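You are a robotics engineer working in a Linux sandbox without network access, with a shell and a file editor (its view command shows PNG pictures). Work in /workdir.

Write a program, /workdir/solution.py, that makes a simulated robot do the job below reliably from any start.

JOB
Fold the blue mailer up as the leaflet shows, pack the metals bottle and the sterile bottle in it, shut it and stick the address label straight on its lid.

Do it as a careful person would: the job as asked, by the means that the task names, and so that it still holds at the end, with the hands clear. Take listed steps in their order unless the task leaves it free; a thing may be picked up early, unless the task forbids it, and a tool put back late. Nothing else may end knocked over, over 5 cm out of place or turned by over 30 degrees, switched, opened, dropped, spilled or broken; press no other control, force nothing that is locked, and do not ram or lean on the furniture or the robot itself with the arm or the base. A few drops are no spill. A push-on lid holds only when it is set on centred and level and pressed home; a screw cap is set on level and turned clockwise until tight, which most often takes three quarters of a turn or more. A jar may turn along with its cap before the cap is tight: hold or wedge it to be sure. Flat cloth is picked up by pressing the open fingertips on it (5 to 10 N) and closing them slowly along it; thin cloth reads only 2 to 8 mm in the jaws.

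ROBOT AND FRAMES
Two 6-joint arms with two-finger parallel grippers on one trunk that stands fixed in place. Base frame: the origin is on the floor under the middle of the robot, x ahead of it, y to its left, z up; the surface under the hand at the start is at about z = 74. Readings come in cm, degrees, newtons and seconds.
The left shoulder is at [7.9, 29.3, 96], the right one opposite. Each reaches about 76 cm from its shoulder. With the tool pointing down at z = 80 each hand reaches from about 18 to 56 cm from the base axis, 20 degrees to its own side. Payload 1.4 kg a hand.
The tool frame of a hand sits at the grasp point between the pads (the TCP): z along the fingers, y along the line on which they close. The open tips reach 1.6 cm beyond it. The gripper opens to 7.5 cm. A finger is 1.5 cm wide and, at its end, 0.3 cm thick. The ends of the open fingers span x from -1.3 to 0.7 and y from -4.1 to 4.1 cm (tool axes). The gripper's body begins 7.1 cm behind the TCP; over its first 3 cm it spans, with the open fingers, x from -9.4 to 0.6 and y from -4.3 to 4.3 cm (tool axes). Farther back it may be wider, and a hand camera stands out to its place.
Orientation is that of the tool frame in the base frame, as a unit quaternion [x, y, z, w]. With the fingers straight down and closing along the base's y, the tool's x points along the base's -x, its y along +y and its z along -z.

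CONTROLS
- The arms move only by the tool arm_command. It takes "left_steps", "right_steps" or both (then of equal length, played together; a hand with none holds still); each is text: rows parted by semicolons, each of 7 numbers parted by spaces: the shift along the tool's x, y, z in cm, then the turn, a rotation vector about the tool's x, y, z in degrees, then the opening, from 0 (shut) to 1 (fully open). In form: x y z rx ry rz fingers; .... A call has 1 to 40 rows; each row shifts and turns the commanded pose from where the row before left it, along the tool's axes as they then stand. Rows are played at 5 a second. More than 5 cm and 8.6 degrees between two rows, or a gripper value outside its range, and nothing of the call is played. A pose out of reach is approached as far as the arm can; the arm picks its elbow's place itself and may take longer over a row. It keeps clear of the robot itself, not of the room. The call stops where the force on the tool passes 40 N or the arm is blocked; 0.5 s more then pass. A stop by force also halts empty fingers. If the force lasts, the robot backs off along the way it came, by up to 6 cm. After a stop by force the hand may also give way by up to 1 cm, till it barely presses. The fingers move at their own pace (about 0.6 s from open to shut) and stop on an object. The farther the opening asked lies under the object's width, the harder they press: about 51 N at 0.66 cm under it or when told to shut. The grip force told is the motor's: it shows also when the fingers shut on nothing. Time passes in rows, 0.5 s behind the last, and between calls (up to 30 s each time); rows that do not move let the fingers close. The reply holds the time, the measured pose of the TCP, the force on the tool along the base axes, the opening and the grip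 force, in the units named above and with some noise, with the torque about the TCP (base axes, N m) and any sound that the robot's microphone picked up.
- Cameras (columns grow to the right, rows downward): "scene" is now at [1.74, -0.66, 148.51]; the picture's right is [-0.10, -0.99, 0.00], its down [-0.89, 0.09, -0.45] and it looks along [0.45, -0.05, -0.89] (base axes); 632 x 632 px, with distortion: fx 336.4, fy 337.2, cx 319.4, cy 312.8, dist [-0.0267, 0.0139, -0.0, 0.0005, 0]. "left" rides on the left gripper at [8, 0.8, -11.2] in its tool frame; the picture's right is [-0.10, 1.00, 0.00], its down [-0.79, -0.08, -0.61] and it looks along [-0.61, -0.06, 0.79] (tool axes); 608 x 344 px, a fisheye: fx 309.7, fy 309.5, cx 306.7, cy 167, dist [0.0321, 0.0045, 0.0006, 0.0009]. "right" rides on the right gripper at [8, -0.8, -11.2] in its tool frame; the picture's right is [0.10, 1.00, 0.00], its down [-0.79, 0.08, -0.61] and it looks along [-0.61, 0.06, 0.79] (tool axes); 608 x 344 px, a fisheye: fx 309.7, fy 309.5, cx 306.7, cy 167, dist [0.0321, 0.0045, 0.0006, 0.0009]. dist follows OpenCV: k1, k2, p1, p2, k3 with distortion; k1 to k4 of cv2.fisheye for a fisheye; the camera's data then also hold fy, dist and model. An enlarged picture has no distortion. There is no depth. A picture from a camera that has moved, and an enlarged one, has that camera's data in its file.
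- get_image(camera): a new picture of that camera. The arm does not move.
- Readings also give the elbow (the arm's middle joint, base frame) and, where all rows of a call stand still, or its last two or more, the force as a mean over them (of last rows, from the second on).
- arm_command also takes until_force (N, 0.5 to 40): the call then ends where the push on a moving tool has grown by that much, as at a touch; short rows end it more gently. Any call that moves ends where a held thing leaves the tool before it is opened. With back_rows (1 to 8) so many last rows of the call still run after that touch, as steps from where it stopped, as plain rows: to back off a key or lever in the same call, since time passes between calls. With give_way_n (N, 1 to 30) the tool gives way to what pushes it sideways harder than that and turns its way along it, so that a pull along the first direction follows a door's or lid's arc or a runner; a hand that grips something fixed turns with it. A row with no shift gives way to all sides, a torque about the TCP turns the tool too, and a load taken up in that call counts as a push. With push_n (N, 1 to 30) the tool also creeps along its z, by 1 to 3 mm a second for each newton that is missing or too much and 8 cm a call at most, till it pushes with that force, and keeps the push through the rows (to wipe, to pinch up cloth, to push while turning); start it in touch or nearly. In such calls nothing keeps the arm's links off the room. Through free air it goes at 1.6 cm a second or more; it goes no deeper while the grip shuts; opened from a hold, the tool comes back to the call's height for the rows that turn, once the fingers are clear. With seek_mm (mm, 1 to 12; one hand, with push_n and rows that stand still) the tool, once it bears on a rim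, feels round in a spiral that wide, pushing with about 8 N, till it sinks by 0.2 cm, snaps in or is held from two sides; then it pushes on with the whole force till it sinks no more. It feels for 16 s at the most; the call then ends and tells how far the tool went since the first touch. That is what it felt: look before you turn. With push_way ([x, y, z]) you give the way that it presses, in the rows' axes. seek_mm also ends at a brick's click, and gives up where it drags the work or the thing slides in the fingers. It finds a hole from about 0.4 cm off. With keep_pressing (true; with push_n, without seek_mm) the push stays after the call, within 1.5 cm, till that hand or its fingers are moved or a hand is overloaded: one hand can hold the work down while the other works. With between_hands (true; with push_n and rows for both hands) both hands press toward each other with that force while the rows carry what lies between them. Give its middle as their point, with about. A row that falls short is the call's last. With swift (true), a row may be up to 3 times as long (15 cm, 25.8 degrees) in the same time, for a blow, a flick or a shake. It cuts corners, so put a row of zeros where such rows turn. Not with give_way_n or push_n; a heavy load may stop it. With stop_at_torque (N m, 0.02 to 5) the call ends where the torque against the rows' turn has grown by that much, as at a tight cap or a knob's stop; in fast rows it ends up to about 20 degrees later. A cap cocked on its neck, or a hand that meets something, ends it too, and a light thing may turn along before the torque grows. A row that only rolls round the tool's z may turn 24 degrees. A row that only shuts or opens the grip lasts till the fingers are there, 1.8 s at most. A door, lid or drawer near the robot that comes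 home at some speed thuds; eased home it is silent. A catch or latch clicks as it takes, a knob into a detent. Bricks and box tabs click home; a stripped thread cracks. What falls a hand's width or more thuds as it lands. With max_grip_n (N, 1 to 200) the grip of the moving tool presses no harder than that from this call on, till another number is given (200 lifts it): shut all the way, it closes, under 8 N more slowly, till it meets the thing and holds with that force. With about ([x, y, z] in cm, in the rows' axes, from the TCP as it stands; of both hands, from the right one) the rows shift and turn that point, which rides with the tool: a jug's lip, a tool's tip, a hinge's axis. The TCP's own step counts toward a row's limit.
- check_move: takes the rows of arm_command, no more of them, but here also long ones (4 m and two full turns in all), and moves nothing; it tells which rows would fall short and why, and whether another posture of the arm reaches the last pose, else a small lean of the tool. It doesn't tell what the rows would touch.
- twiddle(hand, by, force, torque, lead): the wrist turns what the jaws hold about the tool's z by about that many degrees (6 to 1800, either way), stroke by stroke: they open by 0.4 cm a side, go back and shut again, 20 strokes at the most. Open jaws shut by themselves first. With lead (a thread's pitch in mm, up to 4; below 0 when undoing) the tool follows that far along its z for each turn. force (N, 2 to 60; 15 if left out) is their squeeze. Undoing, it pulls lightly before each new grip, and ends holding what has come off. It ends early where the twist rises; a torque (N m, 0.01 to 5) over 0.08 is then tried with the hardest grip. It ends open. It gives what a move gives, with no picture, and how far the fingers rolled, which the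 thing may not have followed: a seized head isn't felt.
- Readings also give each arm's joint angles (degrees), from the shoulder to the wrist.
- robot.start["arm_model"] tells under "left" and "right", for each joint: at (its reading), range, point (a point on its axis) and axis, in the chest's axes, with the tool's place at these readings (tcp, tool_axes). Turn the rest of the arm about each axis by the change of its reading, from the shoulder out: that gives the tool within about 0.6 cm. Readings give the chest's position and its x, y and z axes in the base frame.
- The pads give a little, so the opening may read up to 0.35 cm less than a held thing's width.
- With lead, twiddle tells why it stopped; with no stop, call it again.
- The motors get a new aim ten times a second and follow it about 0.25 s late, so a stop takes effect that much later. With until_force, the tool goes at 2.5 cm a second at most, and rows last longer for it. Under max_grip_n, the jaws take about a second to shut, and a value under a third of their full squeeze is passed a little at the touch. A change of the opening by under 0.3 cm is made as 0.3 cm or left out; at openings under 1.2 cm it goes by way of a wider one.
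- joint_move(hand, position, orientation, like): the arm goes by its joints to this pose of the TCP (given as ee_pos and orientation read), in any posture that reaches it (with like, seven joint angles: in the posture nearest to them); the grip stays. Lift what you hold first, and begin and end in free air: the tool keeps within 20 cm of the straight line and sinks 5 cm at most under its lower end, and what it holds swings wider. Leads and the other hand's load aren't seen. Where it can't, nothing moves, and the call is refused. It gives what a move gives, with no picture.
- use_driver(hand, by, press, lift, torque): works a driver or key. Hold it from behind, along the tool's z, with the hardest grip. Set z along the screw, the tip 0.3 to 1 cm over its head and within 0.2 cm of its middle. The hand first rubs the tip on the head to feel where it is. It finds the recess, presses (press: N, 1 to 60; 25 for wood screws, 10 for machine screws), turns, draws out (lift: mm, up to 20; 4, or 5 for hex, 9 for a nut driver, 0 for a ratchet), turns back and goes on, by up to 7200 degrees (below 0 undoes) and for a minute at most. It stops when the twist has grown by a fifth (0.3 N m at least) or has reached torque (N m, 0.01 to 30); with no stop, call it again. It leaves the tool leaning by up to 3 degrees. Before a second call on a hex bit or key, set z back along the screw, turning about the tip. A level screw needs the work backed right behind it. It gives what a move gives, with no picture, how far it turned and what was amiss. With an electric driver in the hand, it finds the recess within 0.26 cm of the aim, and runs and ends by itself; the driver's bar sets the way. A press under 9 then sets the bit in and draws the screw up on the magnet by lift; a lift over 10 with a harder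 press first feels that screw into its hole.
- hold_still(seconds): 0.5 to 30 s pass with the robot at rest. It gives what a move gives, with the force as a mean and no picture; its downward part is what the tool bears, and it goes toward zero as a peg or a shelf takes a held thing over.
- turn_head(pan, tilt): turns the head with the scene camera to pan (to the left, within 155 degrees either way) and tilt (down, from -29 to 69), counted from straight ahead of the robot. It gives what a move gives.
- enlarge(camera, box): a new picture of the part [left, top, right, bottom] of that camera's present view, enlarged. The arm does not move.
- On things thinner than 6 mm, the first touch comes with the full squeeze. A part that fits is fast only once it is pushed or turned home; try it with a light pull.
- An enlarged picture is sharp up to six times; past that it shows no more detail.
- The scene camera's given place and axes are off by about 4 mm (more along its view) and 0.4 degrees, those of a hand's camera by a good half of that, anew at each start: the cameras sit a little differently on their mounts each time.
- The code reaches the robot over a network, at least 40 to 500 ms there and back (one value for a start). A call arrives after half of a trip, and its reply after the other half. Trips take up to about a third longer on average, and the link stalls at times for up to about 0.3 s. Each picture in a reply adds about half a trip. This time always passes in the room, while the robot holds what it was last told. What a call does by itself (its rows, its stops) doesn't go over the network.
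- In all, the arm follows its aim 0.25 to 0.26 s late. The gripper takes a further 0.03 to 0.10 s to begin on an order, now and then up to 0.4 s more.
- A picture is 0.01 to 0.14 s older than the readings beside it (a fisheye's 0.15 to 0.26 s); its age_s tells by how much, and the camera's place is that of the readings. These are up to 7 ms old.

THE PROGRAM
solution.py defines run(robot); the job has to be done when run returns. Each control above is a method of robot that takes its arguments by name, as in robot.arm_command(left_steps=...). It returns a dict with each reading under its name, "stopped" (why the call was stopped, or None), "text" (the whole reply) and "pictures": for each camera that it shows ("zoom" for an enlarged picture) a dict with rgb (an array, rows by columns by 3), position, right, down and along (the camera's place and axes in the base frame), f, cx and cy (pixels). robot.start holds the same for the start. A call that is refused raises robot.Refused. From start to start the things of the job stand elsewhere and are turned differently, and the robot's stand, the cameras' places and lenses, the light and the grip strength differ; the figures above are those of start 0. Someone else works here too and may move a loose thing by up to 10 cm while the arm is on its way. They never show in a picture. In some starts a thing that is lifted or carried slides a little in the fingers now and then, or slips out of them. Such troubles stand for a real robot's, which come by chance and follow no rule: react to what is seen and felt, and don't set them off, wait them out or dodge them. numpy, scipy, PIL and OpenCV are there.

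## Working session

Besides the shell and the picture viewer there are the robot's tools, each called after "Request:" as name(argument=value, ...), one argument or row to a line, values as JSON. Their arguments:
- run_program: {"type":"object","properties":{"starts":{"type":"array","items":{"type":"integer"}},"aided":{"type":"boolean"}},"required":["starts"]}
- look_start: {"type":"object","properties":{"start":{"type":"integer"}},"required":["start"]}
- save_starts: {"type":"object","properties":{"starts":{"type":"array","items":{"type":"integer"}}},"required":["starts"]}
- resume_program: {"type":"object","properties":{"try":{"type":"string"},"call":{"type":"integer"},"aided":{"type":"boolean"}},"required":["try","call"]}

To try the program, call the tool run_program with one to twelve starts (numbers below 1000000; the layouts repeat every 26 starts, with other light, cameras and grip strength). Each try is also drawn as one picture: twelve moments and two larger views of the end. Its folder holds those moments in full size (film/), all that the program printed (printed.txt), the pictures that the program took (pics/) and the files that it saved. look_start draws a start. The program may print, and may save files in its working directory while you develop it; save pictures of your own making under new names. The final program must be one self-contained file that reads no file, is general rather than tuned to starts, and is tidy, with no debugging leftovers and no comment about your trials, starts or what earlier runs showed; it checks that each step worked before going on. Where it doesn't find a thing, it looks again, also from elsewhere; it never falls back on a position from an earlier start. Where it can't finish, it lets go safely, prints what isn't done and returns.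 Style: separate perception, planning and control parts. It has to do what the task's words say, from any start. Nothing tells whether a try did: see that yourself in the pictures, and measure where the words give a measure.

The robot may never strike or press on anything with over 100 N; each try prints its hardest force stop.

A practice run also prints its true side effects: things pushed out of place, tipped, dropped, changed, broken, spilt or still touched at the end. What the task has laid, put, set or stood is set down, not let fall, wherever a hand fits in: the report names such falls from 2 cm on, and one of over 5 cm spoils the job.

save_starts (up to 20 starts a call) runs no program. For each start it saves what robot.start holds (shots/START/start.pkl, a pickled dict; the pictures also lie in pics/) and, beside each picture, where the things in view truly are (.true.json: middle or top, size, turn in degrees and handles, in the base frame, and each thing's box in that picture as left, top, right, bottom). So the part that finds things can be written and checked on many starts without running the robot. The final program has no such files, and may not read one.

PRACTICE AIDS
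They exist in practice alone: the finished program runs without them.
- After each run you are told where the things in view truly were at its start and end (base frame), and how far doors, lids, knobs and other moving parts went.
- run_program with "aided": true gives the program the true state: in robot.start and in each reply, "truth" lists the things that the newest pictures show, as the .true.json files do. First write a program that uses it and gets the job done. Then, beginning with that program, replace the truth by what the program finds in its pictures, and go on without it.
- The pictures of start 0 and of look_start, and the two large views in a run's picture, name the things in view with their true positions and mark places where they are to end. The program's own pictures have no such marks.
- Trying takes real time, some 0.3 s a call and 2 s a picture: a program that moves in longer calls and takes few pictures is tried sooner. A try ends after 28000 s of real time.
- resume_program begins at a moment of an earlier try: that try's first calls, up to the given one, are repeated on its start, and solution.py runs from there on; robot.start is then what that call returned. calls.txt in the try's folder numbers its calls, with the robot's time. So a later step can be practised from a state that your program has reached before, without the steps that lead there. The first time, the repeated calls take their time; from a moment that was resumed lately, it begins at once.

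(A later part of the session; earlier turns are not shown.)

```bash
cd /workdir && cat p/20_perception.py
```

```text
# ======================================================================================================
# Perception
# ======================================================================================================

class View:
    """A picture and the camera that took it."""

    BLUE = 0.21

    def __init__(self, picture, mount_error=np.zeros(6)):
        self.rgb = picture['rgb']
        self.focal = np.array([picture['f'], picture.get('fy', picture['f'])])
        self.centre = np.array([picture['cx'], picture['cy']])
        self.model, self.dist = picture.get('model'), picture.get('dist')
        axes = np.column_stack([picture['right'], picture['down'], picture['along']])
        self.given = np.array(picture['position'], float), Rotation.from_matrix(axes).as_matrix()
        self.pose = self.corrected(mount_error)
        self.smooth = cv2.GaussianBlur(self.rgb.astype(np.float32), (0, 0), 1.0)
        red, _, blue = self.smooth.transpose(2, 0, 1)
        self.blueness = (blue - red) / (blue + red + 12)
        self.brightness = self.smooth.mean(2)

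    def corrected(self, error):
        """The camera's pose after a shift and a turn along its own axes."""
        position, axes = self.given
        return position + axes @ error[:3], axes @ turn_of(error[3:])

    def project(self, points, pose=None):
        position, axes = pose or self.pose
        local = (np.asarray(points, float) - position) @ axes
        across, depth, k = local[..., :2], local[..., 2:], self.dist
        if self.model == 'fisheye':
            radius = np.linalg.norm(across, axis=-1, keepdims=True) + 1e-9
            angle = np.arctan2(radius, depth)
            flat = across / radius * angle * np.polyval([*k[3::-1], 1], angle ** 2)
        else:
            flat = across / np.maximum(depth, 1e-3)
            if self.model:
                square = np.minimum((flat ** 2).sum(-1, keepdims=True), 4)
                tangential = np.array([k[3], k[2]])
                flat = (flat * (np.polyval([k[4], k[1], k[0], 1], square) + 2 * (flat @ tangential)[..., None])
                        + tangential * square)
        return flat * self.focal + self.centre

    @staticmethod
    def sample(image, pixels, outside=np.nan):
        return map_coordinates(image, [pixels[..., 1], pixels[..., 0]], order=1, cval=outside)

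    def from_above(self, corner, size, step, height=TABLE):
        """The picture on a level plane, indexed by x and y, and the point that each of its pixels shows."""
        x, y = np.meshgrid(*(corner[i] + np.arange(0, size[i], step) for i in (0, 1)), indexing='ij')
        points = np.dstack([x, y, np.full_like(x, height)])
        return cv2.remap(self.smooth, self.project(points).astype(np.float32), None, cv2.INTER_LINEAR), points


class Rim:
    """The points on the mailer's outlines that a camera sees, and the way out of the card at each."""

    STEP = 0.5

    def __init__(self, view, mailer, pose=None, names=PANELS):
        self.view, self.pose = view, pose or view.pose
        parts = [(name, *self._outline(name)) for name in names]
        self.names = np.concatenate([[name] * len(flat) for name, flat, _, _ in parts])
        self.flat, along, self.cut = (np.concatenate([part[i] for part in parts]) for i in (1, 2, 3))
        points = self.points(mailer)
        pixels = view.project(points, self.pose)
        tangent = view.project(self.points(mailer, self.flat + 0.05 * along), self.pose) - pixels
        self.length = np.linalg.norm(tangent, axis=1) + 1e-9
        normal = tangent[:, ::-1] * (1, -1) / self.length[:, None]
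        beyond = self.points(mailer, self.flat + 0.3 * along[:, ::-1] * (1, -1))
        self.normal = normal * np.sign(((view.project(beyond, self.pose) - pixels) * normal).sum(1))[:, None]
        self.length /= np.median(self.length)
        self.pixels = pixels
        inside = np.all((pixels > 3) & (pixels < np.array(view.rgb.shape[1::-1]) - 4), axis=1)
        nearer = mailer.first_hit(self.pose[0], points) < 1 - 0.25 / np.linalg.norm(points - self.pose[0], axis=1)
        self.on_silhouette = np.isinf(mailer.first_hit(self.pose[0], beyond))
        self.keep(inside & ~nearer & (self.length > 0.25))

    @staticmethod
    @functools.cache
    def _outline(name):
        """Points round a flat panel, anticlockwise, with the outline's direction and whether it is a cut edge."""
        corners = np.array(PANELS[name][3], float)
        corners = corners[::int(np.sign(cv2.contourArea(corners.astype(np.float32), oriented=True)))]
        points, along = [], []
        for a, b in zip(corners, np.roll(corners, -1, 0)):
            count = int(np.linalg.norm(b - a) / Rim.STEP)
            points += [a + (b - a) * (i + 0.5) / count for i in range(count)]
            along += [unit(b - a)] * count
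        points, along = np.array(points).reshape(-1, 2), np.array(along).reshape(-1, 2)
        neighbour = panel_at(points + 0.12 * along[:, ::-1] * (1, -1))
        joined = [i for i, other in enumerate(PANELS)
                  if name == PANELS[other][0] or other == PANELS[name][0] or {name, other} == {'base', 'back'}]
        return points, along, ~np.isin(neighbour, joined)

    def keep(self, chosen):
        for field in ('names', 'flat', 'cut', 'length', 'normal', 'pixels', 'on_silhouette'):
            setattr(self, field, getattr(self, field)[chosen])

    def points(self, mailer, flat=None):
        """The points in the base frame, each on that face of the card which is turned to the camera."""
        flat = self.flat if flat is None else flat
        points = np.empty((len(flat), 3))
        for name in set(self.names):
            own = self.names == name
            normal = mailer.axes @ mailer.normal(name)
            points[own] = mailer.placed(name, flat[own])
            points[own] += normal * CARD / 2 * np.sign(normal @ (self.pose[0] - points[own][0]))
        return points

    def match_silhouette(self, reach):
        """Keeps the points of the silhouette near which the blue ends in the picture, and notes where."""
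        self.keep(self.on_silhouette)
        offsets = np.arange(-reach - 3, reach + 3.01, 0.5)
        lines = self.pixels[:, None] + self.normal[:, None] * offsets[:, None]
        blue, bright = (View.sample(image, lines) for image in (self.view.blueness, self.view.brightness))
        fall = np.nan_to_num(blue[:, 4:-8] - blue[:, 8:-4])
        rows, best = np.arange(len(lines)), np.clip(fall.argmax(1), 1, fall.shape[1] - 2)
        before, peak, after = (fall[rows, best + i] for i in (-1, 0, 1))
        fraction = np.clip((before - after) / np.minimum(2 * (before - 2 * peak + after), -1e-6), -1, 1)
        self.pixels = self.pixels + self.normal * (offsets[best + 6] + fraction / 2)[:, None]
        found = ((peak > 0.08) & (blue[rows, best] > View.BLUE) & (blue[rows, best + 12] < View.BLUE)
                 & (bright[rows, best + 12] > bright[rows, best]))
        self.keep(found)
        return found.mean() if len(found) else 0.0

    def misfit(self, points, pose):
        """How many pixels each point lies outside its match."""
        return ((self.view.project(points, pose) - self.pixels) * self.normal).sum(1)


def robust(misfits, scale=1.0):
    """Residuals whose squares grow only slowly for outliers."""
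    return np.sign(misfits) * np.sqrt(np.log1p((misfits / scale) ** 2))


class MailerFinder:
    """Fits the mailer's place and its crease angles to one picture of the head camera.

    Other blue is given as the points on the table's plane that it covers in the picture; these count for nothing.
    """

    def __init__(self, view, other_blue):
        self.view = view
        self.shrink = 1.0
        self.blue = self.counted = None
        self.clear = np.ones(view.blueness.shape, np.uint8)
        for pixel in view.project(other_blue, view.given).astype(int).tolist():
            cv2.circle(self.clear, pixel, int(view.focal[0] / 180) + 1, 0, -1)
        logs = np.log(view.smooth + 8)
        self.gradient = np.dstack([cv2.Sobel(logs, -1, *order, scale=1 / 8) for order in ((1, 0), (0, 1))])

    def _prepare(self, mailer, cell, anywhere=False):
        """Makes a small picture of the blue patches at the mailer, with pixels of about that many cm."""
        distance = np.linalg.norm(mailer.origin - self.view.pose[0])
        self.shrink = min(1.0, distance / self.view.focal[0] / cell)
        blue = cv2.morphologyEx((self.view.blueness > View.BLUE).astype(np.uint8), cv2.MORPH_OPEN, np.ones((3, 3)))
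        outlines, _ = cv2.findContours(cv2.morphologyEx(blue, cv2.MORPH_CLOSE, np.ones((5, 5))), cv2.RETR_EXTERNAL,
                                       cv2.CHAIN_APPROX_SIMPLE)
        drawn = cv2.convexHull(self.view.project(mailer.cloud()).astype(np.int32))
        patches = [line for line in outlines if cv2.contourArea(line) > 15 * (self.view.focal[0] / distance) ** 2
                   and (anywhere or cv2.intersectConvexConvex(drawn, cv2.convexHull(line))[0] > cv2.contourArea(line) / 4)]
        self.blue, self.counted = (cv2.resize(mask.astype(np.float32), None, fx=self.shrink, fy=self.shrink, interpolation=cv2.INTER_AREA)
                                   for mask in (cv2.drawContours(0 * blue, patches, -1, 1, -1) * self.clear, self.clear))

    def silhouette(self, mailer):
        picture = np.zeros(self.blue.shape, np.uint8)
        for name in PANELS:
            corners = (self.view.project(mailer.outline(name)) + 0.5) * self.shrink - 0.5
            cv2.fillPoly(picture, [np.round(corners * 16).astype(np.int32)], 1, shift=4)
        return picture * self.counted

    def overlap(self, mailer):
        drawn = self.silhouette(mailer)
        return np.minimum(drawn, self.blue).sum() / max(1.0, np.maximum(drawn, self.blue).sum())

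    def stray(self, mailer):
        """The share of the blue that lies well outside the mailer; hands that hide some of it add nothing."""
        self._prepare(mailer, 0.3)
        return (self.blue * (1 - cv2.dilate(self.silhouette(mailer), np.ones((9, 9))))).sum() / max(1.0, self.blue.sum())

    def _shifted_onto_blue(self, mailer, reach):
        pad = int(reach * self.shrink * self.view.focal[0] / np.linalg.norm(mailer.origin - self.view.pose[0])) + 1
        fits = cv2.matchTemplate(np.pad(self.blue, pad), self.silhouette(mailer), cv2.TM_CCORR)
        shift = (np.array(cv2.minMaxLoc(fits)[3]) - pad) / self.shrink
        pixels = self.view.project(mailer.origin + np.array([0 * X, X, Y]))
        move = np.linalg.solve((pixels[1:] - pixels[0]).T, shift)
        return mailer.moved(*(mailer.origin[:2] + move), mailer.yaw)

    def search(self, guess, reach, turn):
        """The place within that reach and turn of a guess where the mailer covers the blue best."""
        self._prepare(guess, 0.6, anywhere=True)
        turned = [guess.moved(*guess.origin[:2], guess.yaw + change) for change in np.arange(-turn, turn + 1, 6)]
        found = [self._shifted_onto_blue(self._shifted_onto_blue(mailer, reach), 3) for mailer in turned]
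        return max(found, key=self.overlap)

    def _edge_support(self, mailer, names):
        """How well the cut edges of some panels lie on edges of the picture, in cm of length."""
        rim = Rim(self.view, mailer, names=names)
        rim.keep(rim.cut)
        spots = rim.pixels[:, None] + rim.normal[:, None] * np.arange(-2, 2.1)[:, None]
        columns, rows = np.round(spots).astype(int).transpose(2, 0, 1)
        gradient = self.gradient[rows, columns].reshape(*rows.shape, 2, 3)
        across = np.linalg.norm(np.einsum('nkic,ni->nkc', gradient, rim.normal), axis=2)
        strength = across ** 3 / ((gradient ** 2).sum((2, 3)) + 1e-9)
        return ((np.clip(strength.max(1, initial=0) / 0.06, 0, 1) - 0.4) * np.minimum(rim.length, 1)).sum() * Rim.STEP

    def scan(self, mailer, name, angles):
        """The mailer with that one of the angles at a crease which explains the picture best."""
        carried = [other for other in PANELS if name in lineage(other)]
        area = (np.linalg.norm(mailer.origin - self.view.pose[0]) / self.view.focal[0] / self.shrink) ** 2

        def worth(state):
            wrong = np.abs(self.silhouette(state) - self.blue).sum() * area
            return self._edge_support(state, carried) - wrong - abs(state.angles[name] - mailer.angles[name]) / 100

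        return max((mailer.folded({name: angle}) for angle in angles), key=worth)

    def refine(self, mailer, spreads, reaches=(8, 4, 3)):
        """Moves the silhouette onto the picture's; spreads tells which creases may turn, and about how far."""
        names, first = list(spreads), mailer
        spread = np.array([5, 5, 20, *spreads.values()], float)

        def state(values):
            return Mailer(*(first.origin[:2] + values[:2]), first.yaw + values[2],
                          first.angles | {name: first.angles[name] + change for name, change in zip(names, values[3:])})

        values = np.zeros(len(spread))
        for reach in reaches:
            rim = Rim(self.view, state(values))
            rim.match_silhouette(reach)
            values = least_squares(lambda v: np.r_[robust(rim.misfit(rim.points(state(v)), None), reach / 3), v / spread],
                                   values, x_scale=spread, max_nfev=6).x
        return state(values)

    def fit(self, guess, ranges):
        """The mailer as the picture shows it, and how well it fits; ranges gives the angles that creases may have."""
        def scanned(mailer, step):
            self._prepare(mailer, 0.2)
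            for name, (low, high) in ranges.items():
                mailer = self.scan(mailer, name, np.r_[mailer.angles[name], np.arange(low, high + 1, step)])
            return mailer

        spreads = {name: 3.0 for name, angle in guess.angles.items() if angle} | dict.fromkeys(ranges, 8.0)
        self._prepare(guess, 0.2)
        mailer = self.refine(scanned(guess, 6), spreads)
        if self.overlap(mailer) < 0.95:
            moved = self.refine(scanned(self.search(guess, 14, 60), 6), spreads)
            mailer = max(mailer, moved, key=self.overlap)
        mailer = self.refine(scanned(mailer, 3), spreads)
        return mailer, self.overlap(mailer)


class Sighting:
    """A hand camera's picture of the flat blank, with the state of the arm that held the camera."""

    def __init__(self, view, arm):
        self.view, self.hand, self.chain = view, arm.hand, arm.chain
        self.q, self.sense, self.load = arm.q.copy(), arm.sense.copy(), arm.chain.load(arm.q)
        (tcp, axes), (position, camera) = arm.reading, view.given
        self.mount = (position - tcp) @ axes, axes.T @ camera
        self.rim = None

    def camera(self, errors):
        tcp, axes = self.chain.pose(self.q + errors.slack(self.load, self.sense))
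        return tcp + errors.base + axes @ (self.mount[0] + errors.shift), axes @ errors.turn @ self.mount[1]

    def match(self, blank, errors):
        """Finds the blank's outline in the picture; tells whether that worked."""
        position, axes = self.camera(errors)

        def pose(change):
            return position + change[:3], axes @ turn_of(change[3:])

        rim = Rim(self.view, blank, (position, axes))
        rim.keep(rim.on_silhouette)
        if len(rim.names) < 40:
            return False
        points = rim.points(blank)
        blue = cv2.GaussianBlur((self.view.blueness > View.BLUE).astype(np.float32), (0, 0), 4)

        def contrast(change):
            pixels = self.view.project(points, pose(change))
            return np.nansum(View.sample(blue, pixels - 6 * rim.normal) - View.sample(blue, pixels + 6 * rim.normal))

        change = max((np.array([0, 0, 0, *turn]) for turn in itertools.product(range(-9, 10), range(-9, 10), (-5, 0, 5))),
                     key=contrast)
        for reach in (16, 10, 6, 3):
            rim = Rim(self.view, blank, pose(change))
            share = rim.match_silhouette(reach)
            points = rim.points(blank)
            change = least_squares(lambda c: np.r_[robust(rim.misfit(points, pose(c)), reach / 4), c / (1, 1, 1, 6, 6, 6)],
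                                   change).x
        self.rim = rim
        return len(points) >= 40 and share > 0.45 and np.median(np.abs(rim.misfit(points, pose(change)))) < 0.7


def fit_arm(blank, sightings):
    """The arm's errors that fit its pictures of the flat blank best, and each picture's misfit in pixels."""
    points = [sighting.rim.points(blank) for sighting in sightings]

    def misfits(values):
        errors = Errors(values)
        return [sighting.rim.misfit(seen, sighting.camera(errors)) for sighting, seen in zip(sightings, points)]

    values = Errors.USUAL
    for scale in (20.0, 5.0, 1.5):
        values = least_squares(lambda v: np.r_[robust(np.concatenate(misfits(v)), scale) / 3, (v - Errors.USUAL) / Errors.SPREAD],
                               values, x_scale=Errors.SPREAD, max_nfev=10).x
    return Errors(values), [np.median(np.abs(misfit)) for misfit in misfits(values)]


def fit_head(view, blank):
    """The head camera's error on its mount, as the known shape of the flat blank shows it."""
    spread = np.array([.35, .35, .6, .35, .35, .35, 2, 2, 3])
    rim = Rim(view, blank)
    rim.match_silhouette(5)
    places = blank.local(rim.points(blank))

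    def misfit(values):
        mailer = blank.moved(*(np.r_[blank.origin[:2], blank.yaw] + values[6:]))
        return np.r_[robust(rim.misfit(mailer.world(places), view.corrected(values[:6])), 1.5) / 3, values / spread]

    return least_squares(misfit, np.zeros(9), x_scale=spread).x[:6]


def table_edge(view):
    """How far ahead the table's near edge is: coming from the table, the first line on which the colour changes."""
    picture, points = view.from_above((13, -40), (35, 80), 0.25)
    colour = np.log(picture + 8)
    bare = (colour[..., 2] - colour[..., 0] < View.BLUE) & (picture.min(2) > 0)
    change = np.abs(colour[3:] - colour[:-3]).max(2)
    change = np.array([np.percentile(line[seen], 35) if seen.any() else 0 for line, seen in zip(change, bare[3:] & bare[:-3])])
    farthest = np.flatnonzero(change > min(0.06, change.max() / 2)).max()
    row = max(range(max(0, farthest - 4), farthest + 1), key=lambda i: change[i])
    return points[row + 1, 0, 0]


def table_colour(view):
    """The logarithm of the bare table's colour."""
    picture = view.from_above((38, -50), (24, 100), 1)[0].reshape(-1, 3)
    picture = picture[picture[:, 2] < 1.4 * picture[:, 0]]
    return np.log(np.median(picture[picture[:, 1] > 0.7 * np.percentile(picture[:, 1], 70)], axis=0) + 8)


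def find_leaflet(view):
    """Points on the table's plane along the foot of the leaflet, a white board that leans back, and behind its blue figures."""
    picture, points = view.from_above((48, -35), (62, 95), 0.4)
    red, green, blue = (np.log(picture + 8) - table_colour(view)).transpose(2, 0, 1)
    white = ((red - green > 0.025) & (red + 4 * (red - green) > 0.22)).astype(np.uint8)
    white = cv2.morphologyEx(cv2.morphologyEx(white, cv2.MORPH_CLOSE, np.ones((3, 3))), cv2.MORPH_OPEN, np.ones((3, 3)))
    board = np.zeros_like(white)
    for outline in cv2.findContours(white, cv2.RETR_EXTERNAL, cv2.CHAIN_APPROX_SIMPLE)[0]:
        patch = cv2.morphologyEx(cv2.drawContours(0 * white, [outline], -1, 1, -1), cv2.MORPH_CLOSE, np.ones((1, 41)))
        if patch[blue - red > 0.4].sum() > 30:
            board |= patch
    feet = [points[column.argmax(), i] for i, column in enumerate(board.T) if i % 5 == 0 and column.any()]
    return np.reshape(feet, (-1, 3)), points[(board > 0) & (blue - red > 0.3)]


def outline_marks(image, weight, half_width, ends, height, margins):
    """Marks for a level rectangle that is higher in an image than what lies round it."""
    marks = []
    for margin, sign in itertools.product(margins, (1, -1)):
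        us = np.linspace(0.4 - half_width, half_width - 0.4, int(3 * half_width))
        vs = np.linspace(ends[0] + 0.4, ends[1] - 0.4, int(1.5 * (ends[1] - ends[0])))
        inset = sign * margin
        points = np.vstack([grid((inset - half_width, half_width - inset), vs, [height]),
                            grid(us, (ends[0] + inset, ends[1] - inset), [height])])
        marks.append((image, sign * weight / len(margins), points))
    return marks


def fit_marks(view, marks, guess, reach, turn):
    """The frame near a guess in which marks fit a picture best, and how well they do.

    Each mark is an image, a weight and places in the frame; it scores the image's mean over these places.
    """
    def worth(poses):
        turns, origins = np.exp(1j * np.radians(poses[:, 2:])), poses[:, :2] @ [[1], [1j]]
        total = 0
        for image, weight, places in marks:
            flat = origins + turns * (places[:, :2] @ [1, 1j])
            points = np.dstack([flat.real, flat.imag, np.broadcast_to(TABLE + places[:, 2], flat.shape)])
            total += weight * View.sample(image, view.project(points), 0).mean(1)
        return total

    shifts, turns = np.arange(-reach, reach + 0.01, 0.5), np.arange(-turn, turn + 0.01, 10)
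    poses = guess.pose + grid(shifts, shifts, turns)
    for size in (0.5, 0.2, 0.08):
        poses = poses[worth(poses).argmax()] + grid(*[np.linspace(-size, size, 7)] * 3) * (1, 1, 20)
    worths = worth(poses)
    return Frame(*poses[worths.argmax()]), worths.max()


def tint(picture, channel):
    """How much one colour channel stands out over the other two, from 0 to 1."""
    colour = np.log(picture + 8)
    return np.clip((colour[..., channel] - np.delete(colour, channel, -1).max(-1) - 0.08) / 0.15, 0, 1)


CAP_CHANNEL = {'metals bottle': 0, 'sterile bottle': 1}


def spot_bottles(view, name):
    """Roughly where a bottle may be, likeliest first: patches that have the colour of its cap."""
    picture, points = view.from_above((14, -60), (66, 120), 0.3, TABLE + 2.5)
    strength = cv2.GaussianBlur(tint(picture, CAP_CHANNEL[name]), (0, 0), 3)
    while strength.max() > 0.2:
        point = points.reshape(-1, 3)[strength.argmax()]
        yield Frame(*point[:2], 0)
        strength[np.linalg.norm(points - point, axis=2) < 6] = 0


def fit_bottle(view, name, guess, reach=4.0, turn=180):
    """The frame of a lying bottle, with v toward its cap; None if the picture doesn't show it there."""
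    colour, bright = tint(view.smooth, CAP_CHANNEL[name]), np.log(view.brightness + 8)
    marks = [(colour, 1.0, grid((-.8, 0, .8), (2.5, 2.9, 3.3), [2.8])),
             (colour, 0.6, grid((-1.1, -.4, .4, 1.1), (.6, 1.1), [BOTTLE])),
             (colour, -1.5, grid((-1.3, 0, 1.3), (-3, -2, -1, 0), [BOTTLE])),
             (colour, -0.5, grid((-1.9, 1.9), (.5, 1.2, 2.9), [BOTTLE])),
             *outline_marks(bright, 1.5, 1.6, (-3.45, 1.55), BOTTLE, (0.2, 0.45))]
    frame, worth = fit_marks(view, marks, guess, reach, turn)
    return frame if worth > 0.9 else None


def spot_labels(view, edge):
    """Roughly where the label may be, likeliest first: white patches that jut out over the edge of a dark block."""
    picture, points = view.from_above((edge, -65), (60, 130), 0.5, TABLE + FEEDER_TOP)
    red, _, blue = (np.log(picture + 8) - table_colour(view)).transpose(2, 0, 1).astype(np.float32)
    light = np.clip(red, -0.3, 0.2)
    dark = np.clip(-red, 0, 0.5) * (blue - red < 0.4) * (picture.min(2) > 0)
    around = grid(*[np.arange(-12, 12.1, 0.5)] * 2)

    def mean(image, part):
        return cv2.filter2D(image, -1, (part / part.sum()).reshape(49, 49), borderType=cv2.BORDER_CONSTANT)

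    def worth(yaw):
        u, v = (around @ rot(Z, yaw)[:2, :2]).T
        beside = (abs(u) > 3.4) & (abs(u) < 5.5) & (v > -0.5) & (v < 4)
        feeder = [mean(dark, part) for part in (beside & (u > 0), beside & (u < 0), (abs(u) < 5.5) & (v > 4.6) & (v < 9.5))]
        return np.min(feeder, axis=0) + mean(light, (abs(u) < 2.6) & (abs(v) < 3.8))

    yaws = np.arange(0, 360, 10)
    worths = np.array([worth(yaw) for yaw in yaws])
    while worths.max() > 0.25:
        turn, *cell = np.unravel_index(worths.argmax(), worths.shape)
        yield Frame(*points[tuple(cell)][:2], yaws[turn])
        worths[:, np.linalg.norm(points - points[tuple(cell)], axis=2) < 8] = 0


def fit_label(view, guess, height, slope=0.0, reach=2.0, turn=20):
    """The frame of the label near a guess; None if the picture doesn't show it there.

    The label may slope down along its v; then its upper end is taken as hidden by the hand that holds it.
    """
    light = np.log(view.smooth[..., 0] + 8)
    marks = [(image, weight, places[places[:, 1] > (-1.5 if slope else -5)] @ rot(X, slope) + height * Z)
             for image, weight, places in outline_marks(light, 1, 2.8, (-4, 4), 0, (0.06, 0.15, 0.4))]
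    frame, _ = fit_marks(view, marks, guess, reach, turn)
    inside, outside = (View.sample(light, view.project(frame.world(places)), 0) for _, _, places in marks[2:4])
    return frame if np.mean(inside - outside > 0.1) > 0.8 else None
```

```bash
cd /workdir && for s in 20 4 7 9; do echo "--- $s"; cat runs/086_start$s/log.txt | cut -c1-170; done
```

```text
--- 20
== 0 finding the things
 look#7 (37.0 6.2 -92)d[-0.1  0.5]-0 ov0.98 
 find#8 label [ 40. -43. 284.] d [-0.5  0.4] -1
 find#9 metals  [ 35.  37. 121.] d [-0.2  0.7] -1
 find#10 sterile [55. 33. -3.] d [-0.1  0.8] 1
   done #10 t0 cpu3
== 1 laying the blank square
   done #10 t0 cpu0
== 2 checking the arms against the blank
 look#11 (37.0 6.2 -92)d[-0.1  0.5]-0 ov0.98 
 calibrate#12-40 left 0.48 [ 0.5 -0.8  1.3  4.2  0.3  1.6] [ 2.   0.8 -0.6]
 look#42 (36.8 6.1 -92)d[-0.3  0.4]-0 ov0.97 
 calibrate#42-70 right 0.52 [-0.1 -0.8  0.4 -1.7  1.   1.6] [-1.3  0.6 -0.5]
 look#72 (36.8 6.1 -92)d[-0.3  0.4]-0 ov0.97 
   done #72 t0 cpu8
== 3 raising the front and back walls
  STOP 79 stopped in row 1 (left hand): the held thing left the tool; the commanded pose is now the measured one
  !prise#72-79: stopped in row 1 (left hand): the held thing left the tool; the commanded pose i
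 look#84 (37.1 6.1 -93)d[-0.3  0.4]-1 ov0.97 front=6?
 prise#84-93 left 37
 look#95 (37.3 6.1 -93)d[-0.3  0.5]+0 ov0.98 front=16?
 prise#95-104 left 36
 look#106 (37.4 5.6 -92)d[-0.3  0.5]+0 ov0.98 LBE=10
 prise#106-115 left 42
 look#117 (37.8 5.0 -92)d[-0.4  0.5]-0 ov0.97 LBE=19
 prise#117-126 left 49
 look#128 (37.0 5.0 -94)d[-0.4  0.5]-1 ov0.97 back=18?
 push_round#134-152 right back 0.0
 look#156 (37.2 4.9 -94)d[-0.2  0.4]-1 ov0.98 back=53? LBE=22(26) RBE=0 RW=21
 slide#156-165 5/5 -> [ 44.   4. -94.]
 look#168 (44.5 4.0 -93)d[-0.3  0.5]-1 ov0.97 
 push_round#179-192 left front 0.0
 look#196 (44.7 3.9 -93)d[-0.3  0.5]-0 ov0.97 front=54?(59) LFE=1
 push_round#202-215 left front 0.0
 look#219 (44.7 3.9 -93)d[-0.3  0.4]-0 ov0.97 front=55?(60) LFE=1 RFE=-0
 push_round#225-236 left front 0.0
 look#240 (44.7 3.9 -93)d[-0.3  0.4]-0 ov0.97 front=56?
 push_round#246-259 left front 0.0
 look#263 (44.7 3.9 -93)d[-0.3  0.4]-0 ov0.97 front=55? RFE=-0
GAVE UP the front wall does not stay up
--- 4
== 0 finding the things
 look#7 (49.7 -1.4 -63)d[0.6 0.1]+0 ov0.97 
 find#8 label [ 37. -36. 284.] d [ 0.4 -0. ] -1
 find#9 metals  [ 41.  32. -50.] d [0.5 0.2] 0
 find#10 sterile [ 61.  32. -69.] d [0.7 0.3] -1
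   done #10 t0 cpu3
== 1 laying the blank square
 slide#10-19 6/6 -> [  40.    4. -101.]
 look#22 (41.2 2.2 -81)d[0.5 0.1]-0 ov0.97 
 slide#22-31 3/3 -> [ 40.   4. -94.]
 look#34 (40.4 3.5 -88)d[0.5 0.1]-0 ov0.97 
   done #34 t0 cpu4
== 2 checking the arms against the blank
 look#37 (40.4 3.5 -88)d[0.5 0.1]-0 ov0.97 
 calibrate#38-66 left 0.60 [-1.  -0.9  1.6 -0.6 -3.2 -2. ] [ 0.5  0.4 -0.3]
 look#68 (40.0 3.5 -88)d[0.1 0.1]-0 ov0.97 
 calibrate#68-96 right 0.54 [-1.  -0.7  1.3  0.9 -3.  -1. ] [ 0.8 -0.2 -0.4]
 look#98 (40.0 3.5 -88)d[0.1 0.1]-0 ov0.97 
   done #98 t0 cpu9
== 3 raising the front and back walls
 prise#98-107 left 25
 look#110 (40.2 3.6 -88)d[0.  0.1]-0 ov0.97 front=8?
 prise#110-119 left 37
 look#121 (40.2 3.7 -88)d[0.  0.1]-0 ov0.97 front=20?
 prise#121-130 left 36
 look#132 (40.3 3.2 -88)d[0.  0.1]-0 ov0.97 LBE=12
 prise#132-141 left 42
 look#143 (40.5 2.9 -88)d[-0.   0.1]+0 ov0.97 LBE=19
 prise#143-152 left 49
 look#154 (39.4 2.8 -88)d[0.  0.1]-0 ov0.98 back=19?
 carry#154-165 sterile left (30, 0, 0, 0) -> [ 45.  52. -90.]
 find#170 sterile [ 45.  52. -91.] d [ 0.2 -0. ] -2
 push_round#176-194 left back 0.0
 look#198 (39.1 2.9 -86)d[0.1 0.1]-0 ov0.97 back=54? lid=0? LBE=22(26) LW=20 RBE=0?
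 slide#198-207 4/4 -> [ 44.   2. -86.]
 look#210 (44.2 2.0 -88)d[0.1 0.1]-0 ov0.96 
 push_round#221-244 right front 0.1
 look#248 (44.1 1.9 -88)d[0. 0.]+0 ov0.95 front=98?(102) LFE=-45 RFE=-45
 carry#248-259 metals  left (15, 0, 0, 0) -> [ 33.  52. -60.]
 find#264 metals  NOT FOUND
 find#269 metals  [ 34.  53. -62.] d [0.2 0. ] -2
 slide#271-280 4/4 -> [ 39.   2. -88.]
 look#283 (39.3 2.0 -88)d[0.1 0.1]+0 ov0.96 
 push_round#289-303 right back 0.0
 look#307 (39.2 2.0 -88)d[0.  0.1]+0 ov0.95 back=88? LBE=-5? LW=15 RBE=-12? RW=0
   done #307 t0 cpu21
== 4 turning the ears in
 push_round#313-327 left back ear 0.0
  STOP 331 stopped in row 2 (left hand): the force on the tool passed its limit at 50 N (the readings are from after the 
  !push_round#327-332: stopped in row 2 (left hand): the force on the tool passed its limit at 50 N (th
 look#339 (39.4 1.8 -89)d[0.  0.1]+0 ov0.95 front=84? back=79? LFE=-46 LBE=74?(87)
 push_round#345-359 left front ear 0.0
 look#363 (39.4 1.7 -89)d[0. 0.]+0 ov0.96 front=88?(84) back=79? LFE=80(75) LBE=74?(87)
 push_round#369-383 right back ear 0.0
 push_round#383-397 right front ear 0.0
 look#401 (39.5 1.7 -89)d[0.1 0.1]-1 ov0.96 front=86?(71) back=75? RFE=83 RBE=76?(93)
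   done #401 t0 cpu7
== 5 rolling the side walls
 prise#401-410 left 32
 look#412 (39.2 1.5 -89)d[0.  0.1]+0 ov0.96 LI=6
 prise#412-421 left 32
 look#423 (39.3 1.2 -89)d[0.  0.1]+0 ov0.96 LT=-0(-14) LI=16(30)
  STOP 442 stopped in row 2 (left hand): the held thing left the tool; the commanded pose is now the measured one
  !raise_side#429-443: stopped in row 2 (left hand): the held thing left the tool; the commanded pose i
 look#450 (39.3 0.9 -89)d[0.  0.1]-0 ov0.96 LFE=82(74) LO=62(91) LI=44(12)
 lock_side#470-482 left clicks 0
  RESET 483 left [-15.5 -20.8  12.3 -11.9 -17.9 -24.1]
  RESET 485 right [ 0.1  7.4 -6.4  4.5 -0.  -0.9]
 look#487 (53.0 15.4 -26)d[-0.4  6. ]-16 ov0.56 LO=63(97) LT=14(92) LI=65(87)
 look#491 (54.3 16.7 -8)d[0.9 7.3]+2 ov0.64 front=80(71) LO=63(58) LT=14(92) LI=65(87)
GAVE UP the mailer does not look as it should
--- 7
== 0 finding the things
 look#7 (37.7 18.6 -117)d[-0.3  0.4]-0 ov0.97 
 find#8 label [ 61. -19. 235.] d [-0.4  0.6] 0
 find#9 metals  [37. 42.  1.] d [-0.6  0.3] 0
 find#10 sterile [ 58.  35. -60.] d [-0.5  0.4] -1
   done #10 t0 cpu3
== 1 laying the blank square
 slide#10-19 8/8 -> [ 40.   4. -79.]
 look#22 (37.7 5.7 -89)d[-0.4  0.5]+1 ov0.97 
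   done #22 t0 cpu3
== 2 checking the arms against the blank
 look#25 (37.7 5.7 -89)d[-0.4  0.5]+1 ov0.96 
 calibrate#26-54 left 0.47 [-0.2 -0.8  1.1 -1.9 -0.3  0.2] [-0.9  0.6 -0.2]
 look#56 (37.6 5.8 -89)d[-0.5  0.6]+1 ov0.97 
 calibrate#56-84 right 0.50 [-0.3 -0.5  0.5  1.4 -0.9  1.4] [ 0.2  0.4 -0.7]
 look#86 (37.6 5.8 -89)d[-0.5  0.6]+1 ov0.97 
   done #86 t0 cpu9
== 3 raising the front and back walls
 prise#86-95 left 25
 look#98 (37.4 5.8 -90)d[-0.5  0.5]+0 ov0.98 front=8?
 prise#98-107 left 37
 look#109 (37.5 5.9 -90)d[-0.5  0.5]+0 ov0.98 front=19?
 prise#109-118 left 36
 look#120 (37.6 5.5 -90)d[-0.5  0.6]+0 ov0.98 LBE=10
 prise#120-129 left 42
 look#131 (37.8 5.1 -90)d[-0.4  0.6]+0 ov0.97 LBE=20
  STOP 137 stopped in row 22 (left hand): the arm was blocked; the commanded pose is now the measured one
 prise#131-140 left 49
 look#142 (36.0 5.5 -91)d[-0.7  0.5]-0 ov0.97 base=19
 carry#142-153 sterile left (15, 0, 0, 0) -> [ 45.  52. -90.]
 find#158 sterile [ 45.  52. -95.] d [-0.4  0.6] -5
 push_round#164-181 left back 0.0
 look#185 (35.3 5.7 -88)d[-0.5  0.5]-0 ov0.98 back=53? lid=-0? LBE=22(27) LW=21 RBE=0?
 slide#185-194 6/6 -> [ 44.   6. -88.]
 look#197 (44.8 5.8 -90)d[-0.4  0.6]+0 ov0.97 
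 push_round#208-231 right front -0.1
 look#235 (44.8 5.7 -89)d[-0.4  0.5]-0 ov0.97 front=97?(101) LFE=-43 RFE=-43
 slide#235-244 5/5 -> [ 40.   2. -89.]
 look#247 (40.4 2.6 -89)d[-0.4  0.6]+0 ov0.95 
  RESET 254 left [-0.3 -3.7  8.9 -3.8  0.2 -0.4]
  RESET 256 left [-0.1  0.9 -4.1  1.7 -0.3 -0.1]
 push_round#253-270 left back 0.0
 look#274 (40.2 2.6 -89)d[-0.4  0.6]+0 ov0.96 back=99?(91) LBE=-6 LW=19 RBE=-13? RW=-7
   done #274 t0 cpu19
== 4 turning the ears in
 push_round#280-294 left back ear 0.0
  STOP 298 stopped in row 2 (left hand): the force on the tool passed its limit at 44 N (the readings are from after the 
  !push_round#294-299: stopped in row 2 (left hand): the force on the tool passed its limit at 44 N (th
  RESET 304 left [-1.6 -0.2  2.1 -3.3 -2.8 -1.3]
 look#307 (41.1 1.9 -94)d[-0.5  0.5]-0 ov0.96 front=84? back=79? LFE=-43 LBE=74?(78)
 push_round#313-328 left front ear 0.0
 look#332 (41.1 2.0 -94)d[-0.5  0.6]-0 ov0.96 front=85? back=79? LFE=84 LBE=74?(78)
 slide#332-341 8/8 -> [ 42.  14. -94.]
 look#344 (42.7 13.2 -93)d[-0.4  0.6]+0 ov0.96 LFE=56(82)
 push_round#350-362 right back ear 0.0
 push_round#362-377 right front ear 0.0
 look#381 (44.6 13.5 -98)d[1.2 1. ]-6 ov0.77 front=87(73) back=26?(81) LFE=56(82) RFE=78(24) RBE=60(72)
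 look#385 (44.6 13.5 -98)d[1.2 1. ]-6 ov0.77 front=87(66) back=26?(82) LFE=56(82) RFE=78(33) RBE=60?(75)
 push_round#391-405 right front ear 0.0
 look#409 (45.1 13.6 -100)d[1.6 1. ]-8 ov0.74 front=86(65) back=32?(84) LFE=56(83) RFE=82(42) RBE=60(78)
 look#413 (45.2 13.6 -100)d[1.7 1. ]-8 ov0.75 front=86(73) back=32?(85) LFE=56(83) LBE=73(65) RFE=82(39) RBE=60?(81)
 push_round#419-433 right front ear 0.0
 look#437 (42.4 13.2 -92)d[-0.4  0.6]+0 ov0.92 front=86?(91) back=32?(51) LFE=56(83) LBE=73(65) RFE=82(90) RBE=60
 slide#437-446 2/2 -> [ 41.  14. -92.]
 look#449 (40.9 13.9 -92)d[-0.5  0.6]+0 ov0.93 LFE=57(83)
 push_round#455-468 right back ear 0.0
 look#472 (40.9 13.9 -92)d[-0.5  0.6]+0 ov0.95 front=86? back=34? LFE=57(83) RFE=82(87) RBE=74
   done #472 t0 cpu23
== 5 rolling the side walls
 prise#472-481 left 32
 look#483 (41.0 13.7 -92)d[-0.4  0.5]+0 ov0.95 LFE=74(83) LT=1 LI=-1
 prise#483-492 left 32
 look#494 (41.1 13.1 -91)d[-0.4  0.6]+0 ov0.95 LFE=74(83) LT=0(-4) LI=1(5)
 prise#494-503 left 32
 look#505 (41.3 12.9 -90)d[-0.4  0.5]-0 ov0.95 LFE=74(83) LT=1(-3) LI=1(6)
 prise#505-514 left 32
 look#516 (41.3 12.4 -89)d[-0.5  0.5]-0 ov0.95 LFE=74(83) LI=2
  STOP 522 stopped in row 15 (left hand): the held thing left the tool; the commanded pose is now the measured one
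 prise#516-525 left 32
 look#527 (41.6 11.9 -89)d[-0.4  0.6]+0 ov0.95 LFE=74(83) LT=-0(5) LI=13(6)
 carry#527-538 metals  left (15, 0, 0, 0) -> [ 33.  52. -60.]
 find#543 metals  [ 32.  52. -51.] d [-1.7  0.2] 9
 slide#543-552 3/3 -> [ 40.  10. -89.]
 look#555 (39.9 10.0 -89)d[-0.4  0.6]+0 ov0.95 LFE=74(83) RFE=68(87)
  stray 0.03
  STOP 573 stopped in row 1 (left hand): the held thing left the tool; the commanded pose is now the measured one
  !raise_side#561-574: stopped in row 1 (left hand): the held thing left the tool; the commanded pose i
 look#581 (39.8 9.7 -89)d[-0.5  0.5]+0 ov0.94 LO=65(57) LT=4(40) LI=31(45) RFE=68(87)
  stray 0.04
  STOP 610 stopped in row 5 (left hand): the arm was blocked (hand on something outside); the commanded pose is now the m
  !lock_side#601-610: stopped in row 5 (left hand): the arm was blocked (hand on something outside); t
 look#617 (38.7 6.7 -90)d[-1.2  0.5]+0 ov0.96 front=79(95) LO=66 LT=5(40) LI=52(43) RFE=68(87)
  STOP 621 stopped in row 8 (right hand): the arm was blocked (hand on something outside); the commanded pose is now the 
  !pin#617-621: stopped in row 8 (right hand): the arm was blocked (hand on something outside); 
 look#625 (44.2 8.4 -81)d[-1.2  0.4]+0 ov0.95 LO=66 LT=5(43) RFE=68(87)
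  STOP 630 stopped in row 4 (right hand): the force on the tool passed its limit at 40 N (the readings are from after the
  !pin#625-630: stopped in row 4 (right hand): the force on the tool passed its limit at 40 N (t
  !slide#625-630: stopped in row 4 (right hand): the force on the tool passed its limit at 40 N (t
  !make_room#625-630: stopped in row 4 (right hand): the force on the tool passed its limit at 40 N (t
 look#637 (51.8 9.1 -86)d[0.6 0.5]+1 ov0.91 LBE=74(88) LO=58(64) LT=5(92) LI=52(87) RFE=68(87)
GAVE UP the left wall does not lock
--- 9
== 0 finding the things
 look#7 (50.3 -2.3 109)d[0.4 0.2]-0 ov0.98 
 find#8 label [ 49. -29. 240.] d [0.4 0.1] 0
 find#9 metals  [53. 36.  6.] d [0.2 0.7] 3
 find#10 sterile [  49.   25. -115.] d [0.5 0.2] -4
   done #10 t0 cpu3
== 1 laying the blank square
 slide#10-20 16/23 -> [  41.    2. -133.]
 look#23 (41.3 2.3 -160)d[0.4 0.3]+0 ov0.98 
 carry#23-34 sterile left (15, 0, 0, 0) -> [ 43.  52. -90.]
 find#39 sterile [ 45.  52. -86.] d [0.4 0.3] 4
 slide#39-48 12/12 -> [ 43.   2. -78.]
 look#51 (48.8 10.0 -141)d[0.4 0.3]+0 ov0.98 
 slide#51-60 9/9 -> [ 43.   2. -78.]
 look#63 (46.3 1.1 -124)d[0.4 0.3]-0 ov0.98 
 slide#63-72 7/7 -> [ 43.   2. -78.]
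 look#75 (46.0 -0.3 -116)d[0.4 0.3]-0 ov0.98 
  STOP 83 stopped in row 8 (left hand): the force on the tool passed its limit at 40 N (the readings are from after the 
  !slide#75-83: stopped in row 8 (left hand): the force on the tool passed its limit at 40 N (th
 look#90 (44.8 0.3 -109)d[0.4 0.3]+0 ov0.98 
  STOP 98 stopped in row 8 (left hand): the force on the tool passed its limit at 40 N (the readings are from after the 
  !slide#90-98: stopped in row 8 (left hand): the force on the tool passed its limit at 40 N (th
 look#105 (44.0 0.8 -103)d[0.4 0.3]+0 ov0.98 
 slide#105-114 4/4 -> [ 43.   2. -85.]
 look#117 (43.4 1.9 -91)d[0.4 0.3]-0 ov0.98 
   done #117 t0 cpu16
== 2 checking the arms against the blank
 look#120 (43.4 1.9 -91)d[0.4 0.3]-0 ov0.98 
 calibrate#121-149 left 0.48 [-0.4 -1.1  2.  -0.5 -0.6 -1.7] [ 0.6  0.2 -0.2]
 look#151 (43.0 1.9 -91)d[-0.   0.3]-0 ov0.97 
 calibrate#151-179 right 0.53 [-0.2 -0.7  1.   1.8  0.  -0.9] [ 1.1  0.2 -0.3]
 look#181 (43.0 1.9 -91)d[-0.   0.3]-0 ov0.97 
   done #181 t0 cpu8
== 3 raising the front and back walls
 prise#181-190 left 25
 look#193 (43.5 2.1 -91)d[0.  0.3]+0 ov0.98 front=9?
  STOP 201 stopped in row 4 (right hand): the force on the tool passed its limit at 40 N (the readings are from after the
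  !slide#193-201: stopped in row 4 (right hand): the force on the tool passed its limit at 40 N (t
  !make_room#193-201: stopped in row 4 (right hand): the force on the tool passed its limit at 40 N (t
 look#208 (43.6 2.5 -90)d[0.  0.3]-0 ov0.98 front=9?
 slide#208-217 8/8 -> [ 43.  16. -90.]
 look#220 (43.3 14.3 -90)d[0.  0.4]+0 ov0.98 
 prise#220-229 left 37
 look#231 (43.5 14.2 -90)d[0.1 0.3]-0 ov0.98 front=17
 prise#231-240 left 36
 look#242 (43.4 13.9 -90)d[0.  0.3]+0 ov0.97 LBE=11
 prise#242-251 left 42
 look#253 (43.5 13.4 -90)d[-0.   0.4]+0 ov0.97 LBE=20
  STOP 259 stopped in row 22 (left hand): the arm was blocked; the commanded pose is now the measured one
 prise#253-262 left 49
 look#264 (41.1 14.2 -95)d[-0.4  0.4]-1 ov0.96 base=20
 push_round#270-288 right back 0.0
 look#292 (41.2 14.2 -94)d[0.  0.4]-0 ov0.98 back=50? lid=0? LBE=22(28) LW=1? RBE=0 RW=22
 slide#292-301 3/3 -> [ 44.  14. -94.]
 look#304 (44.3 13.6 -94)d[0.1 0.3]-0 ov0.97 
  STOP 313 stopped in row 7 (right hand): the arm was blocked (hand on something outside); the commanded pose is now the 
  !pin#309-313: stopped in row 7 (right hand): the arm was blocked (hand on something outside); 
 look#317 (44.2 13.7 -94)d[0.1 0.4]+0 ov0.98 front=17?
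  STOP 326 stopped in row 7 (right hand): the arm was blocked (hand on something outside); the commanded pose is now the 
  !pin#322-326: stopped in row 7 (right hand): the arm was blocked (hand on something outside); 
 look#330 (44.1 13.8 -93)d[0.1 0.4]-0 ov0.98 front=17?
  STOP 339 stopped in row 7 (right hand): the arm was blocked (hand on something outside); the commanded pose is now the 
  !pin#335-339: stopped in row 7 (right hand): the arm was blocked (hand on something outside); 
 look#343 (44.0 13.8 -93)d[0.1 0.4]-0 ov0.97 front=17?
  STOP 352 stopped in row 7 (right hand): the arm was blocked (hand on something outside); the commanded pose is now the 
  !pin#348-352: stopped in row 7 (right hand): the arm was blocked (hand on something outside); 
 look#356 (43.9 13.8 -93)d[0.1 0.3]-0 ov0.98 front=17?
GAVE UP the front wall does not stay up
```

```bash
cd /workdir && sed -n '160,200p' runs/086_start20/calls.txt | cut -c1-150; ls runs/086_start20 | head -50; ls runs/086_start9/pics | tail -30; cat off.py | head -40; cat sheet.py
```

```text
160 329.3 s arm_command
161 331.2 s arm_command
162 332.4 s arm_command
163 333.6 s arm_command
164 337.3 s arm_command
165 340.8 s arm_command
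166 343.9 s arm_command
167 346.9 s arm_command
168 347.2 s enlarge
169 352.3 s arm_command
170 354.4 s arm_command
171 356.1 s arm_command
172 357.8 s arm_command
173 362.4 s arm_command
174 366.7 s arm_command
175 367.1 s enlarge
176 369.9 s arm_command
177 372.2 s arm_command
178 373.5 s arm_command
179 374.8 s arm_command
180 379.2 s arm_command
181 381.5 s arm_command
182 383.4 s arm_command
183 385.1 s arm_command
184 386.1 s arm_command
185 387.8 s arm_command
186 388.9 s arm_command
187 390.3 s arm_command
188 391.4 s arm_command
189 393.3 s arm_command
190 395.5 s arm_command
191 398.0 s arm_command
192 404.3 s arm_command
193 408.2 s arm_command
194 412.0 s arm_command
195 416.3 s arm_command
196 416.7 s enlarge
197 422.3 s arm_command
198 422.7 s enlarge
199 425.6 s arm_command
200 427.9 s arm_command
calls.txt
film
film.png
log.txt
look0007.pkl
look0011.pkl
look0042.pkl
look0072.pkl
look0084.pkl
look0095.pkl
look0106.pkl
look0117.pkl
look0128.pkl
look0156.pkl
look0168.pkl
look0196.pkl
look0219.pkl
look0240.pkl
look0263.pkl
pics
printed.txt
solution.py
state0007.json
state0008.json
state0009.json
state0010.json
state0011.json
state0042.json
state0072.json
state0084.json
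state0095.json
state0106.json
state0117.json
state0128.json
state0156.json
state0168.json
state0196.json
state0219.json
state0240.json
state0263.json
294_zoom.json
294_zoom.png
296_zoom.json
296_zoom.png
306_zoom.json
306_zoom.png
308_zoom.json
308_zoom.png
336_zoom.json
336_zoom.png
339_zoom.json
339_zoom.png
348_zoom.json
348_zoom.png
356_zoom.json
356_zoom.png
362_zoom.json
362_zoom.png
370_zoom.json
370_zoom.png
376_zoom.json
376_zoom.png
384_zoom.json
384_zoom.png
390_zoom.json
390_zoom.png
397_zoom.json
397_zoom.png
404_zoom.json
404_zoom.png
import glob,pickle,time
exec(''.join(open(f).read() for f in sorted(glob.glob('p/[0-9]*.py'))))
np.set_printoptions(precision=1,suppress=True,linewidth=170)
ST=pickle.load(open('shots/20/start.pkl','rb')); CH={h:Chain(ST,h) for h in HANDS}
import json
def mtrue(s):
    T={}
    for f in glob.glob(f'shots/{s}/pics/*.true.json'):
        for t in json.load(open(f))['things']: T[t['name'][12:]]=t
    loc={'back wall':(0,7.82),'front wall':(0,-7.74),'lid':(0,15.5),'tuck flap':(0,22.86)}
    for n,g in(('left',-1),('right',1)):
        for k,(u,v) in {'back ear':(11.63,7.65),'front ear':(11.63,-7.64),'inner wall':(17.51,0),'outer wall':(12.08,0),'wall top':(14.83,0),'lid wing':(10.6,15.68)}.items(): loc[n+' '+k]=(g*u,v)
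    ks=[k for k in loc if k in T and T[k]['name'].startswith('blue')]
    A=np.array([loc[k] for k in ks]); B=np.array([T[k]['centre'][:2] for k in ks]); a=(A-A.mean(0))@[1,1j]; b=(B-B.mean(0))@[1,1j]
    yaw=np.degrees(np.angle((b*a.conj()).sum())); M=rot(Z,yaw); return Mailer(*(B.mean(0)-M[:2,:2]@A.mean(0)),yaw)
def pic(f):
    d=json.load(open(f[:-4]+'.json')); d['rgb']=cv2.imread(f)[:,:,::-1].copy(); return d
def draw(v,m,pose=None,w=None):
    im=(255*(v.rgb[:,:,::-1]/255.)**.7).astype(np.uint8).copy(); r=Rim(v,m,pose)
    for p,s,c in zip(r.pixels,r.on_silhouette,r.cut): cv2.circle(im,tuple((p*16).astype(int).tolist()),16,(0,255,0) if s else (0,0,255) if c else (0,200,200),-1,cv2.LINE_AA,4)
    return im if w is None else cv2.resize(im,(w,im.shape[0]*w//im.shape[1]),interpolation=cv2.INTER_AREA)
def sheet(ims,cols,f='v/s.png'):
    h=max(i.shape[0] for i in ims); ims=[np.pad(i,((0,h-i.shape[0]),(0,0),(0,0))) for i in ims]; ims+=[0*ims[0]]*(-len(ims)%cols)
    cv2.imwrite(f,np.vstack([np.hstack(ims[i:i+cols]) for i in range(0,len(ims),cols)]))
import sys,glob,cv2,numpy as np
# sheet.py [run|-] pattern cols width [from to]
run=sys.argv[1]
run=sorted(glob.glob('runs/*'))[-1] if run=='-' else sorted(glob.glob(f'runs/{run}*'))[0]
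pat=sys.argv[2]; cols=int(sys.argv[3]); w=int(sys.argv[4])
fs=[f for f in sorted(glob.glob(run+'/pics/*.png')) if any(p in f.split('/')[-1] for p in pat.split(','))] if pat!='film' else sorted(glob.glob(run+'/film/*.png'))
if len(sys.argv)>5: fs=fs[int(sys.argv[5]):(int(sys.argv[6]) if len(sys.argv)>6 else None)]
ims=[]
for f in fs:
    im=cv2.imread(f); im=cv2.resize(im,(w,int(im.shape[0]*w/im.shape[1])),interpolation=cv2.INTER_AREA)
    im=(255*(im/255.)**0.7).astype(np.uint8)
    cv2.putText(im,f.split('/')[-1][:-4],(3,16),0,0.5,(0,255,255),1); ims.append(im)
rows=[]
for i in range(0,len(ims),cols):
    r=ims[i:i+cols]; h=max(x.shape[0] for x in r)
    r=[np.pad(x,((0,h-x.shape[0]),(0,0),(0,0))) for x in r]+[np.zeros((h,w,3),np.uint8)]*(cols-len(r)); rows.append(np.hstack(r))
cv2.imwrite('v/s.png',np.vstack(rows)); print(run,len(fs))
```

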